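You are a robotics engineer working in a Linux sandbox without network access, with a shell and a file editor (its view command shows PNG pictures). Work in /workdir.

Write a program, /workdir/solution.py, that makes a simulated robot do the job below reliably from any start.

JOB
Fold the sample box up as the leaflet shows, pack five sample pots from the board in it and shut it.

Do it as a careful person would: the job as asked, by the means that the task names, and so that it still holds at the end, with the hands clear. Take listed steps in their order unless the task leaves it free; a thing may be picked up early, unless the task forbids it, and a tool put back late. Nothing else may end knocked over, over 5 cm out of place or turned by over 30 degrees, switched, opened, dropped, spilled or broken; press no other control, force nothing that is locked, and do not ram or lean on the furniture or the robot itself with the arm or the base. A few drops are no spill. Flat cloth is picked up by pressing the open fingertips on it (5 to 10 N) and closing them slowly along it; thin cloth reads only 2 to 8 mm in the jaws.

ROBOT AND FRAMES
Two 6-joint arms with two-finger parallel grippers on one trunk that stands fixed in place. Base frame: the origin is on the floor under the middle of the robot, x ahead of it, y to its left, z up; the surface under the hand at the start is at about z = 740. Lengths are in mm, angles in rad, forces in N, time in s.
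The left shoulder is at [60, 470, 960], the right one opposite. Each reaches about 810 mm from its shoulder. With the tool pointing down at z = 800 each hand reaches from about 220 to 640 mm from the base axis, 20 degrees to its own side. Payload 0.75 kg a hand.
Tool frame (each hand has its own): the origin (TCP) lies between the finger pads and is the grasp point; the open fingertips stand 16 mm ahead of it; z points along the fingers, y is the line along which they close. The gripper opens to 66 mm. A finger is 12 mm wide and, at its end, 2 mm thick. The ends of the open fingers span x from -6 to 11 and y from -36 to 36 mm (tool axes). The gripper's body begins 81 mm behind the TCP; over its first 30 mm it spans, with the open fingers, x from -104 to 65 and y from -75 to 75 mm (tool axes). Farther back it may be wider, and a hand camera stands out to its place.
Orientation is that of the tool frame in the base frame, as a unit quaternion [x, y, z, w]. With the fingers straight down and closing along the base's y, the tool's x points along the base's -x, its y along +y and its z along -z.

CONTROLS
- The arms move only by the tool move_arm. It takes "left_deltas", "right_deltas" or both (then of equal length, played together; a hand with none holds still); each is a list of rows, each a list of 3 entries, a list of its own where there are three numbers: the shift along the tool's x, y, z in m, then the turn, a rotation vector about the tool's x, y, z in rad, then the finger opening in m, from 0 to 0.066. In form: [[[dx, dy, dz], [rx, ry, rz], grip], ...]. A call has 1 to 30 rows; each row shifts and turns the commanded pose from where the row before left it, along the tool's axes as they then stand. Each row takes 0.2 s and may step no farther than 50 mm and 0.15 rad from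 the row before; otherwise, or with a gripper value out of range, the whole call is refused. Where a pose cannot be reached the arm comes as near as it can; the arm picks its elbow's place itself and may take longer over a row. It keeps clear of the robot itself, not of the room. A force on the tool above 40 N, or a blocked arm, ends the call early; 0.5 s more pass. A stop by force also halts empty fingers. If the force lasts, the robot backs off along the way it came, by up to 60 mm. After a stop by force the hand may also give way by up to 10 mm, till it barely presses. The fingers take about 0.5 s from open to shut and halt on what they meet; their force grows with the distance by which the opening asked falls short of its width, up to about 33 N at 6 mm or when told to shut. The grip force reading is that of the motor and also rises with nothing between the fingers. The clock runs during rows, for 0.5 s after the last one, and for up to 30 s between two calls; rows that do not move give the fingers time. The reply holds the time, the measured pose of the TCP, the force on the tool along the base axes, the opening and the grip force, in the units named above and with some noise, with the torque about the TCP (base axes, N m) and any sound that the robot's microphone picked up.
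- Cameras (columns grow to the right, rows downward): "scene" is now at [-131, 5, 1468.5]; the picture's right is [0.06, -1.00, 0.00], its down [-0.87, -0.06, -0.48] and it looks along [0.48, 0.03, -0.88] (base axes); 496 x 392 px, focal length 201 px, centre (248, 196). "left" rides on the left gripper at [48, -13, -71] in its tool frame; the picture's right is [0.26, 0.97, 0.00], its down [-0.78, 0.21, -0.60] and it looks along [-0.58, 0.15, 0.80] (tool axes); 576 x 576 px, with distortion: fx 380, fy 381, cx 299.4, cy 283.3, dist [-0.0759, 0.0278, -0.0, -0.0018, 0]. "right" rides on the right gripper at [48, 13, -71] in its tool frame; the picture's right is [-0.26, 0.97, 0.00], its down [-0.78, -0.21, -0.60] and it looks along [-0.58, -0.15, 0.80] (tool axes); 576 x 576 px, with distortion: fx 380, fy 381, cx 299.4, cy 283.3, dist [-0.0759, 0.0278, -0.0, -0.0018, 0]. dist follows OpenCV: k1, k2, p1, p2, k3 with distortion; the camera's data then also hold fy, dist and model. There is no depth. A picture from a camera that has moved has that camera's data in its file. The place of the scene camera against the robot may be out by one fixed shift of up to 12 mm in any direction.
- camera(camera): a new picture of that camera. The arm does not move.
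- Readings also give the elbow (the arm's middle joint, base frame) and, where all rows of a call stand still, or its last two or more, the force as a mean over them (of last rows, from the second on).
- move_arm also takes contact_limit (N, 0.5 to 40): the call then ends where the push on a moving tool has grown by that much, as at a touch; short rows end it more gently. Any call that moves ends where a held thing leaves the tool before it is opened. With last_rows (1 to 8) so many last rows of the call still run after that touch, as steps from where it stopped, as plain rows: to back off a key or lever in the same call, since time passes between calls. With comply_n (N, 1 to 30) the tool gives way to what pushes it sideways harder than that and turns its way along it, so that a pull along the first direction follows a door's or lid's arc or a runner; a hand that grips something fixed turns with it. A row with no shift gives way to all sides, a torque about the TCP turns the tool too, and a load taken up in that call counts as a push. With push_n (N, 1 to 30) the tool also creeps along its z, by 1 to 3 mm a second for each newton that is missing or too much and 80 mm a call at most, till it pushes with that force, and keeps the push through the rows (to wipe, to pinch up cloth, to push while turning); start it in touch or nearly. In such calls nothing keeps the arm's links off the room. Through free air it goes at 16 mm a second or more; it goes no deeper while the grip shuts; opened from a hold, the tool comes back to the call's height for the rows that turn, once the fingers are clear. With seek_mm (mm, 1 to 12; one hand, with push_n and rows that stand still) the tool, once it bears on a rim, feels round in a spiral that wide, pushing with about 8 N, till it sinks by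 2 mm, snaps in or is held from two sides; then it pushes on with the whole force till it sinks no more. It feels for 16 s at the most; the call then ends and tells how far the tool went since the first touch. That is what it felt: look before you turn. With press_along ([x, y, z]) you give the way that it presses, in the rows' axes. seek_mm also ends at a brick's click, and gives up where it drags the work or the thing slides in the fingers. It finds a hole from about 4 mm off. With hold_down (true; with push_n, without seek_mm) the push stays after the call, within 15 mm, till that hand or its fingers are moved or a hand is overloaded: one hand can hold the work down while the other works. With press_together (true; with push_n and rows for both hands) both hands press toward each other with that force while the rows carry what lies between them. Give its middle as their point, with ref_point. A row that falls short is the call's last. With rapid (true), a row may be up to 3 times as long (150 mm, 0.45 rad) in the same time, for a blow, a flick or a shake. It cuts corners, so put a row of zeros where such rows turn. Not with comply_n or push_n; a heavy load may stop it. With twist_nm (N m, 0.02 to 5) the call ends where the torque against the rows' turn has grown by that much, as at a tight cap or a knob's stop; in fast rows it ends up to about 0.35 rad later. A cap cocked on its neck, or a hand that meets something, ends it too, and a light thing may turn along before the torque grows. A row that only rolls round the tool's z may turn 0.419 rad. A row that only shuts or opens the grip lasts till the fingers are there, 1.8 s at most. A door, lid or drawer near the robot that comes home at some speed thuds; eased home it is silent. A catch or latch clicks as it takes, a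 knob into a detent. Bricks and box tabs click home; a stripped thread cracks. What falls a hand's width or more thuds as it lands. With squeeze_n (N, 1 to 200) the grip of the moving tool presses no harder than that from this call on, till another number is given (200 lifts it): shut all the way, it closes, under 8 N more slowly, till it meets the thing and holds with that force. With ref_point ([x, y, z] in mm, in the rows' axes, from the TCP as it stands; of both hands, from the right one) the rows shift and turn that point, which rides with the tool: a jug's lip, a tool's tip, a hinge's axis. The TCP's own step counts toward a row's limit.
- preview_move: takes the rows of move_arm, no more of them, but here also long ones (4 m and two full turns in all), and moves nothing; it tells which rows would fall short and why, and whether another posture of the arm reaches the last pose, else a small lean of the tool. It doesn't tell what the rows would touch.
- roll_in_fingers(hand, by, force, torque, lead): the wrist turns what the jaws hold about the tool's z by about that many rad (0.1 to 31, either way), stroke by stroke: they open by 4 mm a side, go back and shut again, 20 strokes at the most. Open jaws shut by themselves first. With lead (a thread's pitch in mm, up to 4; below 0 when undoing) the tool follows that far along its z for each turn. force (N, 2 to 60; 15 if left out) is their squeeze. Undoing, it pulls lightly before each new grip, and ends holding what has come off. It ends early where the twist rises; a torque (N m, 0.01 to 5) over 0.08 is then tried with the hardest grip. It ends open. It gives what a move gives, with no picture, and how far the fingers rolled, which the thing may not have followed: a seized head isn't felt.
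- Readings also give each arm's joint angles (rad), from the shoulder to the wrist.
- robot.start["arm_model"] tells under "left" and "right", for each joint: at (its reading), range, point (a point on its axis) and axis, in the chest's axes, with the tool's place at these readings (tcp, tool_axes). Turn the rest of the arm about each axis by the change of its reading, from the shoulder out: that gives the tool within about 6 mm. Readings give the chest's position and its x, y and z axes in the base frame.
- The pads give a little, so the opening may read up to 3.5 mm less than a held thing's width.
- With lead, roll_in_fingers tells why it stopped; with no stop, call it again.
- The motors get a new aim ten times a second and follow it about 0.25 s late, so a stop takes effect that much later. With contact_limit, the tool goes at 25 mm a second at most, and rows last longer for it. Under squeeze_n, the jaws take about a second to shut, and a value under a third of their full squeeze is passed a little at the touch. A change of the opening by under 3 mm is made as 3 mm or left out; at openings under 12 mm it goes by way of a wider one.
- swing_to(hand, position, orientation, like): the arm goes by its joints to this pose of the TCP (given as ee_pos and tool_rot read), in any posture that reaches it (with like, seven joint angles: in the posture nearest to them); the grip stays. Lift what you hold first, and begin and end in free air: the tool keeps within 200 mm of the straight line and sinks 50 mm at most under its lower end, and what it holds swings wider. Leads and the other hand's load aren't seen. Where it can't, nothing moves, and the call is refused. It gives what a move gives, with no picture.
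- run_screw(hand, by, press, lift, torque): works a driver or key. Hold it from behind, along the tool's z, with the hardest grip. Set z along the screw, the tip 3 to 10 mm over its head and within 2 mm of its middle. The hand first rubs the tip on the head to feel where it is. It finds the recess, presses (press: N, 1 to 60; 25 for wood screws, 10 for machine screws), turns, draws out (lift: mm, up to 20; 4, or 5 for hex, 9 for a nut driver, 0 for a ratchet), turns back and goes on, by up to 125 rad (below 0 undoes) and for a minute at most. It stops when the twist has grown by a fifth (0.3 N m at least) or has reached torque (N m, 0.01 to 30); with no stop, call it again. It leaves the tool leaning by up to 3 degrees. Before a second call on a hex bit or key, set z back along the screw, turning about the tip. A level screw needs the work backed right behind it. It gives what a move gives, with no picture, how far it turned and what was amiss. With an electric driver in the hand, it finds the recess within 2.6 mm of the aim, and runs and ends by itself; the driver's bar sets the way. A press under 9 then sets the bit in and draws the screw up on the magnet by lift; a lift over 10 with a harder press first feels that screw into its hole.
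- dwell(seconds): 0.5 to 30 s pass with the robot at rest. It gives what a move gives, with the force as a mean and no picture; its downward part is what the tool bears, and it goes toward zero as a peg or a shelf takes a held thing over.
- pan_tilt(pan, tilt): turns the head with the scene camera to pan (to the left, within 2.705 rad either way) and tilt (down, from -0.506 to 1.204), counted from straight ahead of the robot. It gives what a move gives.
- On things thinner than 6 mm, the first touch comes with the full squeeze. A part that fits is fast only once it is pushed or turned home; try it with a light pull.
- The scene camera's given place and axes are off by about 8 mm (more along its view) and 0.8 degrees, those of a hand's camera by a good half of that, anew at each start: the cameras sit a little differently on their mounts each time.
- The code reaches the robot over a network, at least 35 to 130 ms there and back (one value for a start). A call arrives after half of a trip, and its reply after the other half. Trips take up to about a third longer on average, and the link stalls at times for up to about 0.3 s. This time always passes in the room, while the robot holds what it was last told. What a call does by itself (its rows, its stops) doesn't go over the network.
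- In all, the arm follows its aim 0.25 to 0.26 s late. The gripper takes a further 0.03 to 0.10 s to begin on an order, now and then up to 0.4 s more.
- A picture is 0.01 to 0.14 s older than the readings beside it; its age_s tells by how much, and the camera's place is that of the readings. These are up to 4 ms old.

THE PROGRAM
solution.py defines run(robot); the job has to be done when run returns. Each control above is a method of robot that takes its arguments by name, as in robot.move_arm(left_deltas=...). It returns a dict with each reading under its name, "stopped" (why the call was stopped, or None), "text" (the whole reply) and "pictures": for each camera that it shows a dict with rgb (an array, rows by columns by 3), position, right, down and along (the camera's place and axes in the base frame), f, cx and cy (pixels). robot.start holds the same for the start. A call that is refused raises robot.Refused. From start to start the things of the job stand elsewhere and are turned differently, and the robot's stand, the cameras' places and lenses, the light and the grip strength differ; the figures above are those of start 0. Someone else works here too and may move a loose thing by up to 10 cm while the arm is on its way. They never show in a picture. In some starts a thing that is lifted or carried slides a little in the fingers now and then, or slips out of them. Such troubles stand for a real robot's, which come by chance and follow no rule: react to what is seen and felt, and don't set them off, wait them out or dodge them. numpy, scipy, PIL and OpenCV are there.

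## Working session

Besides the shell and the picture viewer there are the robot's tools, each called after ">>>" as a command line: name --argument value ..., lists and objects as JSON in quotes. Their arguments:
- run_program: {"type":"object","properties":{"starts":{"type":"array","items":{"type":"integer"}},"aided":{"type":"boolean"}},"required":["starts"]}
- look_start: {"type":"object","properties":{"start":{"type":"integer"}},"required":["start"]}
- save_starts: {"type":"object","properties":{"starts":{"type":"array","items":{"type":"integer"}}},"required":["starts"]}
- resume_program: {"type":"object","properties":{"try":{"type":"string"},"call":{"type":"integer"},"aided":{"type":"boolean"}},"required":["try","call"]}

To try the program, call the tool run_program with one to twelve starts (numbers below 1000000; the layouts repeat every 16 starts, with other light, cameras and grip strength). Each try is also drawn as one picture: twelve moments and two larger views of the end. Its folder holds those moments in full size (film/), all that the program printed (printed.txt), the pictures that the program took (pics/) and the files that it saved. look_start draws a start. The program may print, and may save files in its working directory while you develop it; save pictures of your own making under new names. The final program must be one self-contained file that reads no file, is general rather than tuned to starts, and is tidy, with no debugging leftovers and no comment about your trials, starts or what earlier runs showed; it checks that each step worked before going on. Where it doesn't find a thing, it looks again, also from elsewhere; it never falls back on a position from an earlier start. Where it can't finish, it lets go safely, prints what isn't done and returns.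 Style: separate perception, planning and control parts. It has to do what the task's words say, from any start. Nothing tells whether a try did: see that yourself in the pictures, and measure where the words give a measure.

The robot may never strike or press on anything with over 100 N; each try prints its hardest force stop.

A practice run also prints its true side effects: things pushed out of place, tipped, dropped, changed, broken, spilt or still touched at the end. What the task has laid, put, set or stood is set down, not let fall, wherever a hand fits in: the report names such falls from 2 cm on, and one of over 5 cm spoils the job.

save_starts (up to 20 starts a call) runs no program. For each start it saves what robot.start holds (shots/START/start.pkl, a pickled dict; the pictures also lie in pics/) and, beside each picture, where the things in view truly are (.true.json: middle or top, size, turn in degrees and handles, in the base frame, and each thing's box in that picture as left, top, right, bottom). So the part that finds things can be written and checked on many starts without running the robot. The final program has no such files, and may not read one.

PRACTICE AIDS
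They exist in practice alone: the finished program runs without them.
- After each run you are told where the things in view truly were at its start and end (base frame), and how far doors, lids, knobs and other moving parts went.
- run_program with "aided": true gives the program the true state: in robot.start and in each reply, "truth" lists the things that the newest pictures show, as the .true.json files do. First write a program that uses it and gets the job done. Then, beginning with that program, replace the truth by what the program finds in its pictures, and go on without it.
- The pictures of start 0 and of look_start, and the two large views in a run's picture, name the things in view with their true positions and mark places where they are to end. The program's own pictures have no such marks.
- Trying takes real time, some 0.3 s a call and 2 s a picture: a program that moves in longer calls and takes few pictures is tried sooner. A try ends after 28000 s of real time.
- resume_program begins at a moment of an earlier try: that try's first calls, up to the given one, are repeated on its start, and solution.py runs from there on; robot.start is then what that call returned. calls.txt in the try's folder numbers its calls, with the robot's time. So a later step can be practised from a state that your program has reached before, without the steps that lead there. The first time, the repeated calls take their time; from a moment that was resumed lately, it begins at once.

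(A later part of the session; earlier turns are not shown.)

```bash
cd /workdir; cat src/e_job.py
```

```text
# ======================================================================================================================
# The job: looking after the world
# ======================================================================================================================

WELL_SEEN, SEEN, CLEAR_LEAD, FEW_EDGES, MOVED = 0.6, 0.45, 0.25, 60, 15.0


class Astray(Trouble):
    """A thing is not where it was; nothing has been touched."""


class NoPot(Astray):
    """There is no pot where one was seen."""


class Bench:
    """Keeps the picture of the world up to date, and moves the hands about in it."""

    def __init__(self, robot):
        self.rig, self.world, self.false_alarm = Rig(robot), None, False

    def travel(self, hand, joints, grip, laden=False):
        rig = self.rig
        route = plan_travel(hand, rig.joints(hand), joints, max(grip, rig.gap(hand)), self.world,
                            rig.balls(OTHER[hand]), laden)
        if not rig.follow_joints(hand, route, grip, carrying=laden):
            raise Trouble(f'the {hand} arm was stopped on its way: {rig.reading["stopped"]}')

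    def park(self, hand):
        if np.abs(self.rig.joints(hand) - park_joints(hand))[:3].max() > 0.1:
            self.travel(hand, park_joints(hand), self.rig.servo[hand].grip)

    def reach(self, hand, stroke, laden=False):
        """Travels to where a stroke begins."""
        joints = solve_arm(hand, stroke.tcp[0] - self.rig.calibration[hand].shift, stroke.rot[0])
        self.travel(hand, joints, stroke.grip[0], laden)
        self.rig.regain_step(hand)

    def withdraw(self, hand):
        """Wherever a hand is at work, it opens a little and draws back along its fingers."""
        rig = self.rig
        now, gap = rig.pose(hand), rig.gap(hand)
        if now.tip[0, 2] < TABLE_Z + 180 and now.rot[0, 2, 2] < 0:
            gaps = np.minimum(gap + np.array([3, 6, 10, 14, 18]), FULL_GAP)
            opened = replace(now[[0] * 5], gap=gaps, grip=gaps).shifted(vectors(0, 0, [0, 1, 2, 3, 4]))
            away = opened + opened.onward(80 * unit(Z - now.rot[0, :, 2]), 12)
            rig.follow(hand, away[:max(1, np.argmin(np.r_[rig.within_reach(hand, away), False]))])
        rig.regain_step(hand)

    def view(self, hand, points, distance, taken=()):
        rig = self.rig
        joints = plan_view(hand, rig.calibration[hand].seat, points, distance, self.world, rig.balls(OTHER[hand]),
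                           rig.joints(hand), taken)
        if joints is None:
            raise Trouble(f'the {hand} camera cannot be brought over the place')
        self.travel(hand, joints, FULL_GAP)
        return rig.picture(hand)

    def survey(self):
        """Finds all things, and calibrates arms and cameras on the flat blank, which must lie still meanwhile."""
        rig = self.rig
        for hand in HANDS:
            rig.regain_step(hand)
            rig.follow_joints(hand, park_joints(hand)[None], FULL_GAP)
        for pan in (None, None, 0.25, -0.2, 0.0):
            if pan is not None:
                rig.call('pan_tilt', pan=pan, tilt=1.05)
            rig.forget_calibration()
            scene = rig.picture('scene')
            blank = find_blank(scene)
            self.world = blank and find_world(scene, blank.box)
            if self.world and self.calibrate_on(blank, scene):
                scene = rig.picture('scene')
                box, share = fit_box(scene, blank.box, ())
                self.note('survey', share, apart(box, blank.box))
                self.world = find_world(scene, blank.box)
                if self.world and share > SEEN and apart(box, blank.box) < 5:
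                    return
        raise Trouble('the blank and the board are not to be found')

    def calibrate_on(self, blank, scene):
        views = [scene]
        for hand in HANDS:
            taken = []
            for distance in (330, 260, 260, 300):
                view = self.view(hand, blank.box.rim(50), distance, taken)
                if not taken:
                    find_mount(view)
                taken.append(view)
                if match_view(view, blank, self.world.fixtures()) > WELL_SEEN:
                    views.append(view)
                    calibrate(views, blank)
            self.park(hand)
            self.note('views', len(views))
            if sum(view.camera == hand for view in views) < 3:
                return False
        return True

    def sight(self, view, box, reach=0, sweep=0, in_doubt=(), held=()):
        screens = [*self.world.screens(), *held]
        return find_box(view, box, screens, reach, sweep, in_doubt) if reach else fit_box(view, box, screens)

    def look(self, in_doubt=(), guesses=({},)):
        """Finds the box anew, and the angles of the panels in doubt, or else which guess at its angles is the best.

        Gives the last view and the box as seen in it."""
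        def seek(view, reach, sweep):
            found = [self.sight(view, self.world.box.bent(angles), reach, sweep, in_doubt) for angles in guesses]
            return *max(found, key=lambda entry: entry[1]), np.array([share for _, share in found])

        hand = min(HANDS, key=lambda hand: np.linalg.norm(SHOULDER[hand] - self.world.box.frame.origin))
        taken, sights, votes, guesses = [], [], 0, POSTURES if self.world.box.rocked else guesses
        self.park(OTHER[hand])
        while len(sights) < (3 if in_doubt or np.diff(np.sort(np.r_[0, votes]))[-1] < CLEAR_LEAD else 1):
            missed = len(taken) - len(sights)
            if missed > 3:
                raise Trouble('the box is not to be seen as it should be')
            if missed % 2 and not sights:
                self.park(hand)
                box, share, _ = seek(self.rig.picture('scene'), 130 * (missed + 1) / 2, 60 * missed)
                self.world = self.world.at(box.place) if share > SEEN else self.world
            taken.append(self.view(hand, self.world.box.rim(50), 350, taken))
            box, share, shares = seek(taken[-1], 54, 24)
            if share > WELL_SEEN - 0.04 * missed:
                sights.append((taken[-1], box))
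                self.world, votes = self.world.at(box.place), votes + shares
        angles = find_angles(sights, self.world.screens(), in_doubt)
        self.world = self.world.bent({**guesses[np.argmax(votes)], **angles})
        return sights[-1]

    def pots_in_box(self, view):
        frame = self.world.box.frame
        feet = find_pots(view, frame.origin[:2], (100, 100), CARD)
        return [frame.into(foot)[:2] for foot in feet if self.world.in_box(foot)]

    def loose_pots(self, view, middle, reach):
        """The pots outside the box that the view shows near a place, but for those that the box itself would hide."""
        feet = [self.world.foot(x, y) for x, y, _ in find_pots(view, middle, reach, CARD * 2, 0.5)
                if self.world.may_stand(x, y)]
        eye, panels = view.frame().origin, self.world.box.solids().values()
        return [foot for foot in feet if not any(panel.hides(eye, foot + POT_HEIGHT * Z) for panel in panels)]

    def watch_board(self):
        """Finds the loose pots and their board anew, if the scene shows that they have moved."""
        for hand in HANDS:
            self.park(hand)
        scene, known = self.rig.picture('scene'), self.world.pots
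        pots = self.loose_pots(scene, *SEARCHED)[:len(known)]
        if known and len(pots) == len(known) and cdist(pots, known).min(1).max() > MOVED / 2:
            self.world.board = refind_board(scene, self.world.board)
            self.world.pots = [self.world.foot(x, y) for x, y, _ in pots]
            self.note('BOARD', self.world.board, cdist(pots, known).min(1))

    def take_stock(self, false_pots=()):
        """Finds the pots anew: in the box, then in the scene, then with the hands' cameras from all over the table."""
        def add(view, middle, reach):
            for foot in self.loose_pots(view, middle, reach):
                new = all(np.linalg.norm(foot - other) > POT_RADIUS for other in [*self.world.pots, *false_pots])
                if new and len(self.world.pots) + len(self.world.packed) < POT_COUNT:
                    self.world.pots.append(foot)

        packed = self.pots_in_box(self.look()[0])
        self.world = replace(self.world, pots=[], packed=packed)
        for hand in HANDS:
            self.park(hand)
        scene = self.rig.picture('scene')
        self.world.board = refind_board(scene, self.world.board)
        add(scene, *SEARCHED)
        for x, y in [self.world.board[:2], self.world.box.place[:2], *grid((330, 560), (-200, 50, 300, 520))]:
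            if len(self.world.pots) + len(self.world.packed) >= POT_COUNT:
                break
            hand = 'left' if y > 0 else 'right'
            self.park(OTHER[hand])
            add(self.view(hand, vectors(*(grid((-90, 90), (-90, 90)) + (x, y)).T, TABLE_Z), 350), (x, y), (190, 190))
        self.note('stock', len(self.world.pots), len(self.world.packed))


# ======================================================================================================================
# The job: the steps
# ======================================================================================================================

SETTING_TIME, LID_BLOCKED, HARD_PUSH, HELD_UP = 6.0, 7.5, 18.0, 8.0
ONE_CARD, DOUBLE_WALL, JAMMED, POT_HELD = (1.0, 6.0), (6.5, 17.0), 22.0, (32.0, 46.0)


class Hands(Bench):
    """Does single steps as they were planned, and feels whether they work."""

    def placed(self, plan):
        frame = self.world.box.frame @ plan.way.frame
        return {name: stroke.placed(frame) for name, stroke in plan.way.strokes.items()}

    def confirm(self, hand, held=()):
        """From where the hand is, and past what it holds, sees that the box is still there, and just where."""
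        view = self.rig.picture(hand)
        if len(Sighting(view, BoxShape(self.world.box), [*self.world.screens(), *held]).visible()) < FEW_EDGES:
            return
        box, share = self.sight(view, self.world.box, held=held)
        if share < WELL_SEEN:
            sought = self.sight(view, self.world.box, 40, 16, held=held)
            box, share = max((box, share), sought, key=lambda found: found[1])
        excused, self.false_alarm = self.false_alarm, False
        if share >= SEEN and apart(box, self.world.box) < 2 * MOVED:
            self.world = self.world.at(box.place)
        elif not excused:
            raise Astray('the box is not where it was')

    def begin(self, plan, first='descend'):
        """Brings the hands to their work, and gives the strokes for where the box is then seen to be."""
        rig, other = self.rig, OTHER[plan.hand]
        self.park(other)
        self.reach(plan.hand, self.placed(plan)[first])
        if plan.hold:
            self.reach(other, plan.hold.shifted(70 * Z))
        self.confirm(plan.hand)
        if plan.hold:
            rig.move(other, plan.hold.shifted(70 * Z).onward(-58 * Z, 20))
            rig.press(other, plan.hold, 20)
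        return self.placed(plan)

    def let_go(self, plan):
        if plan.hold:
            self.rig.move(OTHER[plan.hand], plan.hold + plan.hold.onward(70 * Z, 15))
            self.park(OTHER[plan.hand])

    def expect(self, hand, least, most, complaint):
        self.note(complaint[:14], self.rig.gap(hand))
        if not least <= self.rig.gap(hand) <= most:
            raise Trouble(complaint)

    def level(self, plan, strokes):
        """Seats one fingertip after the other; gives the strokes, turned by as much as the hand was out of level."""
        rig, hand = self.rig, plan.hand
        axis, levelled, bias = (self.world.box.frame @ plan.way.frame).rot[:, 1], strokes, 0.0
        rig.move(hand, strokes['descend'])
        for _ in range(3):
            rig.press(hand, levelled['outer seat'], SEAT_PUSH)
            before, bias = bias, -rig.touch(hand, levelled['inner seat']) / SEAT_LEVER
            self.note('seat', np.degrees(bias))
            levelled = {name: stroke.turned(from_rotvec(bias * axis)) for name, stroke in strokes.items()}
            if abs(np.degrees(bias - before)) < SEAT_ROCK / 2:
                return levelled
        raise Trouble('the fingers do not come to stand level')

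    def pump(self, plan, pinch, rock, ease):
        """Rocks from where the fingers have come to stand; tells whether they still had the edge at the end."""
        rig, hand, crease = self.rig, plan.hand, self.world.box.frame @ plan.way.frame
        rig.move(hand, pinch, squeeze_n=8)
        gap, inward = rig.gap(hand), crease.rot[:, 0]
        wider = np.clip(gap - pinch.gap[-1], -8, 8)
        slid = inward * ((rig.locate(hand, pinch.widened(wider)) - pinch.tip[-1]) @ inward)
        rig.move(hand, rock.widened(wider).shifted(slid).pushing(rock.force + firming(hand, crease)), squeeze_n=10)
        rig.wait(1.5)
        held = rig.gap(hand) > gap - 4.8
        self.note('rock', wider, rig.gap(hand) - gap, crease.into(SHOULDER[hand])[0].round(), rig.force(hand)[2])
        rig.move(hand, ease.widened(wider).shifted(slid))
        return held

    def prise(self, plan, strokes, angle):
        """Lifts a flap off the table, from the angle that it has. A lift is done again if the edge seems to slip."""
        lifts = sum(name.startswith('pinch') for name in strokes)
        for number in range(np.searchsorted([*FLAP_LIFTS[1:], FLAP_LIFTS[-1] + 14], angle + 3), lifts):
            for _ in range(1 if number else 3):
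                if self.pump(plan, *(strokes[f'{name} {number}'] for name in ('pinch', 'rock', 'ease'))):
                    break

    def fold_flap(self, plan, step):
        rig, hand = self.rig, plan.hand
        strokes = self.level(plan, self.begin(plan))
        self.prise(plan, strokes, self.world.box.angles[step.panels[0]])
        rig.move(hand, strokes['fork'])
        rig.move(hand, strokes['shut'], squeeze_n=25)
        self.expect(hand, *ONE_CARD, 'the flap is not between the fingers')
        rig.move(hand, strokes['fold'])
        rig.wait(SETTING_TIME)
        self.expect(hand, *ONE_CARD, 'the flap has left the fingers')
        rig.move(hand, strokes['return'])
        if 'crease' in strokes:
            rig.move(hand, strokes['part'])
            rig.press(hand, strokes['anchor'], 18)
            rig.move(hand, strokes['crease'], squeeze_n=25)
            rig.wait(SETTING_TIME)
            self.note('peak')
        rig.move(hand, strokes['leave'])

    def fold_ear(self, plan, step):
        rig, hand = self.rig, plan.hand
        strokes = self.begin(plan)
        angle = self.world.box.angles[step.panels[0]]
        first = int(np.searchsorted([end - 25 for _, _, end, _ in EAR_SWEEPS[:-1]], angle))
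        for sweep in range(first, len(EAR_SWEEPS)):
            if sweep == first:
                rig.move(hand, strokes[f'anchor {sweep}'][[0] * 3].shifted(vectors(0, 0, [75, 45, 15])))
            rig.press(hand, strokes[f'anchor {sweep}'], 16)
< truncated lines 297-333 >
...lf.let_go(plan)

    def roll_over(self, hand, strokes):
        """Takes the inner wall down over the ears, and works it lower till its tabs click."""
        rig, clicks = self.rig, self.rig.clicks
        rig.move(hand, strokes['rear'] + strokes['roll'], squeeze_n=200)
        self.note('rolled')
        rig.move(hand, strokes['squeeze'])
        self.expect(hand, *DOUBLE_WALL, 'the inner wall has not come down')
        self.world = self.world.bent({'wall top': 80.0})
        for shears in range(1, 7):
            rig.move(hand, strokes['shear'])
            self.note('sheared', rig.gap(hand))
            rig.move(hand, strokes['regrip'])
            if shears > 2 and rig.clicks > clicks:
                break
        rig.move(hand, strokes['leave'])
        if rig.clicks == clicks:
            raise Trouble('the tabs have not clicked')

    def fold_back(self, plan, step):
        rig, hand = self.rig, plan.hand
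        strokes = self.begin(plan)
        if 'lift' in strokes:
            levelled = self.level(plan, strokes)
            self.prise(plan, levelled, self.world.box.angles['lid flap'])
            self.note('prised')
            rig.move(hand, levelled['lift'])
            self.note('lifted')
        else:
            rig.move(hand, strokes['descend'])
        self.bend(hand, strokes)
        self.let_go(plan)

    def fold_rock(self, plan, step):
        strokes = self.begin(plan)
        self.rig.move(plan.hand, strokes['descend'])
        self.note('entered')
        self.bend(plan.hand, strokes)

    def bend(self, hand, strokes):
        rig = self.rig
        rig.move(hand, strokes['hold'], squeeze_n=25)
        self.expect(hand, *ONE_CARD, 'the flap is not between the fingers')
        rig.move(hand, strokes['rise'])
        rig.wait(SETTING_TIME)
        self.expect(hand, *ONE_CARD, 'the flap has left the fingers')
        rig.move(hand, strokes['sink'])
        self.note('sunk')
        rig.move(hand, strokes['leave'])
        self.note('left')

    def fold_lid(self, plan, step):
        rig, back, front = self.rig, plan.hand, plan.partner.hand
        tucking = self.begin(plan.partner)
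        self.reach(back, self.placed(plan)['descend'])
        self.confirm(back)
        sweeping = self.placed(plan)
        rig.move(front, tucking['descend'])
        rig.move(back, sweeping['descend'] + sweeping['sweep'])
        self.note('swept')
        rig.move(front, tucking['around'] + tucking['take'])
        self.tuck(front, tucking)
        rig.wait(SETTING_TIME)
        rig.move(front, tucking['leave'])
        rig.move(back, sweeping['leave'])
        rig.wait(SETTING_TIME)

    def tuck(self, hand, strokes):
        """Pushes the flap in and the lid down. A flap that is felt to land on the wall is pushed farther in."""
        rig, inward = self.rig, self.world.box.frame.rot[:, 1]
        for farther in (0, 5, 8):
            rig.move(hand, (strokes['push'] + strokes['tuck']).shifted(farther * inward))
            self.note('tuck', rig.force(hand) @ self.world.box.frame.rot)
            if rig.force(hand)[2] < LID_BLOCKED:
                rig.move(hand, strokes['slip'] + strokes['press'])
                self.note('press', rig.force(hand) @ self.world.box.frame.rot)
                if rig.force(hand)[2] < 1.5 * LID_BLOCKED:
                    return
            rig.move(hand, strokes['slip'][-1] + strokes['take'][[-1] * 4])
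        raise Trouble('the flap does not go in behind the front wall')

    def slide(self, plan, places):
        """Takes hold of the box and moves it through these places."""
        rig, hand = self.rig, plan.hand
        strokes = self.begin(plan)
        home = self.world.box.frame.inverse()
        rig.move(hand, strokes['descend'])
        if plan.way.touching:
            rig.move(hand, strokes['hold'], squeeze_n=25)
            self.expect(hand, *ONE_CARD, 'the wall is not between the fingers')
            held = strokes['hold'][-1].shifted(2 * Z)
        else:
            rig.press(hand, strokes['hold'], 12)
            held = strokes['hold']
        path = [held.placed(on_table(place) @ home) for place in places[1:]]
        path = sum(path[1:], path[0])
        if not plan.way.touching:
            path = path.pushing(6 * unit(np.diff(path.tip, axis=0, prepend=held.tip)) - 12 * Z)
        self.world = self.world.at(places[len(places) // 2])
        rig.move(hand, path)
        self.world = self.world.at(places[-1])
        rig.move(hand, self.placed(plan)['leave'])

    def spot_pot(self, hand, foot):
        """Where the pot truly stands that is expected at this foot, or None."""
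        seen = find_pots(self.rig.picture(hand), foot[:2], (24, 24), foot[2] - TABLE_Z)
        return seen[0] if seen else None

    def lower(self, hand, pose, height, **options):
        """Comes straight down to a pose from this height, slowly at the end; tells whether the hand got there."""
        way = pose.shifted(height * Z).onward((10 - height) * Z, 18) + pose.shifted(10 * Z).onward(-10 * Z, 3.5)
        arrived = self.rig.follow(hand, way, **options)
        self.note('lowered', self.rig.locate(hand, pose) - pose.tip[-1], self.rig.force(hand)[2])
        return arrived and self.rig.locate(hand, pose)[2] < pose.tip[-1, 2] + HELD_UP

    def pick(self, plan):
        """Looks for the pot from above and again from close by, and takes it; gives the place where it stood."""
        rig, hand = self.rig, plan.hand
        self.park(OTHER[hand])
        self.reach(hand, plan.pick.shifted(plan.start + HOVER * Z))
        foot = self.spot_pot(hand, plan.start)
        if foot is None:
            raise NoPot('a pot is not where it was')
        self.note('pot', foot - plan.start)
        pick = plan.pick.shifted(foot)
        rig.move(hand, pick.shifted(HOVER * Z).onward((NEAR - HOVER) * Z, 20))
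        again = self.spot_pot(hand, foot)
        self.note('again', *([] if again is None else [again - foot]))
        if again is None or np.linalg.norm(again - foot) > MOVED / 2:
            raise Astray('a pot has moved')
        if not self.lower(hand, pick, NEAR):
            raise Trouble('the fingers have come down on something')
        self.world = self.world.without(plan.start)
        rig.move(hand, pick.shut()[[0] * 5], squeeze_n=15)
        self.expect(hand, *POT_HELD, 'the pot is not between the fingers')
        return foot

    def release(self, hand, pose):
        self.rig.move(hand, pose[[0] * 3] + pose.onward(HOVER * Z, 20))

    def put_back(self, hand, home):
        self.rig.wait(1)
        if self.rig.gap(hand) > POT_HELD[0]:
            self.reach(hand, home.shut().shifted(HOVER * Z), laden=True)
            self.lower(hand, home.shut().shifted(-2 * Z), HOVER, carrying=True)
            self.release(hand, home)

    def carry(self, plan):
        """A pot that cannot be taken to its goal is put back."""
        rig, hand, box, held = self.rig, plan.hand, self.world.box, plan.place.shut()
        home, goal = plan.pick.shifted(self.pick(plan)), plan.goal
        try:
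            rig.move(hand, home.shut().onward(HOVER * Z, 16), carrying=True)
            self.reach(hand, held.shifted(goal + HOVER * Z), laden=True)
            if self.world.in_box(goal):
                self.confirm(hand, [pot_solid(goal + HOVER * Z, 4)])
                goal = self.world.box.frame.out(box.frame.into(goal))
            self.expect(hand, *POT_HELD, 'the pot has slipped')
            if not self.lower(hand, held.shifted(goal - 2 * Z), HOVER, carrying=True):
                rig.move(hand, held.shifted(goal + HOVER * Z))
                raise Trouble('the pot has come down on something')
        except Trouble:
            self.put_back(hand, home)
            raise
        self.release(hand, plan.place.shifted(goal))
        foot = self.spot_pot(hand, goal)
        if foot is None:
            raise Trouble('the pot does not stand where it was put')
        self.note('stands', foot - goal)
        if self.world.in_box(foot):
            self.world.packed.append(self.world.box.frame.into(foot)[:2])
        else:
            self.world.pots.append(foot)


# ======================================================================================================================
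# The job: order, checks and second tries
# ======================================================================================================================

MOST_TROUBLES = 25


class Job(Hands):
    def __init__(self, robot):
        super().__init__(robot)
        self.done, self.spent, self.snags, self.troubles = set(), [], [], 0

    def work(self):
        self.survey()
        self.fold(FOLDING, PACKING + CLOSING)
        self.pack()
        self.fold(CLOSING)

    def left_undone(self):
        return [step.name for step in sum(FOLDING + PACKING + CLOSING, []) if step.name not in self.done]

    def agenda(self, groups):
        left = [[step for step in group if step.name not in self.done] for group in groups]
        return [group for group in left if group]

    def fold(self, groups, later=()):
        """Works through groups of steps; those of one group may come in any order.

        A lid that seems shut after some trouble is pressed home once more."""
        while self.agenda(groups):
            plan = step = None
            try:
                self.done -= {needed.name for due in self.agenda(groups)[0] for needed in due.needs
                              if not needed.holds(self.world.box)}
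                plan, step = self.next_step(self.agenda([*groups, *later]))
                before = self.world.box
                self.mark_before(plan, step)
                getattr(self, 'fold_' + step.method(before))(plan, step)
                self.check(step)
            except Trouble as trouble:
                if plan is None or isinstance(trouble, Astray):
                    self.recover(trouble)
                    continue
                self.spent.append(plan.way)
                self.recover(trouble, step.doubts(), step.guesses())
                if not step.holds(self.world.box) or (step.kind == 'lid' and not step.holds(before)):
                    continue
            self.done.add(step.name)
            self.mark(step.name)

    def check(self, step):
        """Sees that the panels have stayed where the step has taken them. A lid that is shut hides the pots."""
        before, self.world = self.world.box, self.world.bent(step.result)
        view, seen = self.look(guesses=({},) if step.kind == 'lid' else step.guesses())
        if step.kind == 'back':
            self.world = self.world.bent({'back wall': seen.angles['back wall']})
        if step.kind == 'lid':
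            seen = seen.bent({'lid': 0.0} if len(self.pots_in_box(view)) > 1
                             else find_angles([(view, seen)], (), {'lid': 112}))
        self.note('seen', *[seen.angles[name] for name in step.panels])
        if not step.holds(seen) or apart(seen, before) > 2 * MOVED:
            raise Trouble(f'the {step.name} may not have stayed')

    def pack(self):
        """Packs the pots, where the lid is to be shut if the box can be taken there, and counts them."""
        false_pots, placed = [], False
        while 'pots' not in self.done:
            plan = None
            try:
                self.take_stock(false_pots)
                if len(self.world.packed) >= POT_COUNT:
                    self.done.add('pots')
                elif not placed:
                    placed = True
                    self.move_box(PACKING + CLOSING)
                self.mark('before pots')
                while len(self.world.packed) < POT_COUNT:
                    plan = plan_packing(self.world)
                    if plan is None:
                        false_pots, placed = [], False
                        raise Trouble('no pot is in sight and in reach')
                    self.carry(plan)
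            except Trouble as trouble:
                if isinstance(trouble, NoPot):
                    false_pots = false_pots[-1:] + [plan.start]
                self.recover(trouble)
        self.mark('pots')

    def recover(self, trouble, in_doubt=(), guesses=({},)):
        """Takes the hands away and finds the box anew; gives up when there has been too much trouble."""
        while True:
            self.note('TROUBLE', str(trouble))
            self.troubles += 1
            if self.troubles > MOST_TROUBLES:
                raise trouble
            try:
                for hand in HANDS:
                    self.withdraw(hand)
                before = self.world.box
                self.look(in_doubt, guesses)
                self.false_alarm = isinstance(trouble, Astray) and apart(before, self.world.box) < MOVED / 2
                self.note('found', *[self.world.box.angles[name] for name in [*in_doubt, *guesses[0]]])
                return
            except Trouble as more:
                trouble = more

    def fresh_plan(self, ways):
        """A way that has failed is taken again only if no other will do."""
        fresh = [way for way in ways if way not in self.spent]
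        return choose(fresh or ways, self.world, AMPLE - 5) or choose(ways, self.world)

    def next_step(self, agenda):
        """A plan for one of the steps that are due, after moving the box if that makes room for it."""
        for least in (GOOD_ROOM, -np.inf):
            plans = [(self.fresh_plan(step.ways(self.world.box)), step) for step in agenda[0]]
            plans = [(plan, step) for plan, step in plans if plan and plan.merit >= least]
            if plans:
                return max(plans, key=lambda entry: entry[0].merit)
            self.move_box(agenda)
        raise Trouble(f'the {agenda[0][0].name} cannot be reached')

    def move_box(self, agenda):
        self.watch_board()
        path = plan_station(self.world, agenda, self.snags)
        self.note('station', *([] if path is None else [path[-1]]))
        while path is not None and len(path) > 1:
            plan, part = plan_slide(self.world, path, self.spent)
            if not plan:
                return
            self.spent.append(plan.way)
            self.slide(plan, part)
            self.spent.pop()
            self.look()
            if apart(self.world.box, self.world.box.at(part[-1])) > 3 * MOVED:
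                self.snags.append(part[np.argmin(place_gaps(part, self.world.box.place)):][:4][-1])
                raise Trouble('the box has not followed the hand')
            path = path[len(part) - 1:]

    def stand_clear(self):
        for move, hand in itertools.product((self.withdraw, self.park), HANDS) if self.world else ():
            with contextlib.suppress(Trouble):
                move(hand)


def run(robot):
    job = Job(robot)
    try:
        job.work()
    except Trouble as trouble:
        print(f'Giving up: {trouble}. Not done: {", ".join(job.left_undone())}.')
    finally:
        job.stand_clear()
```

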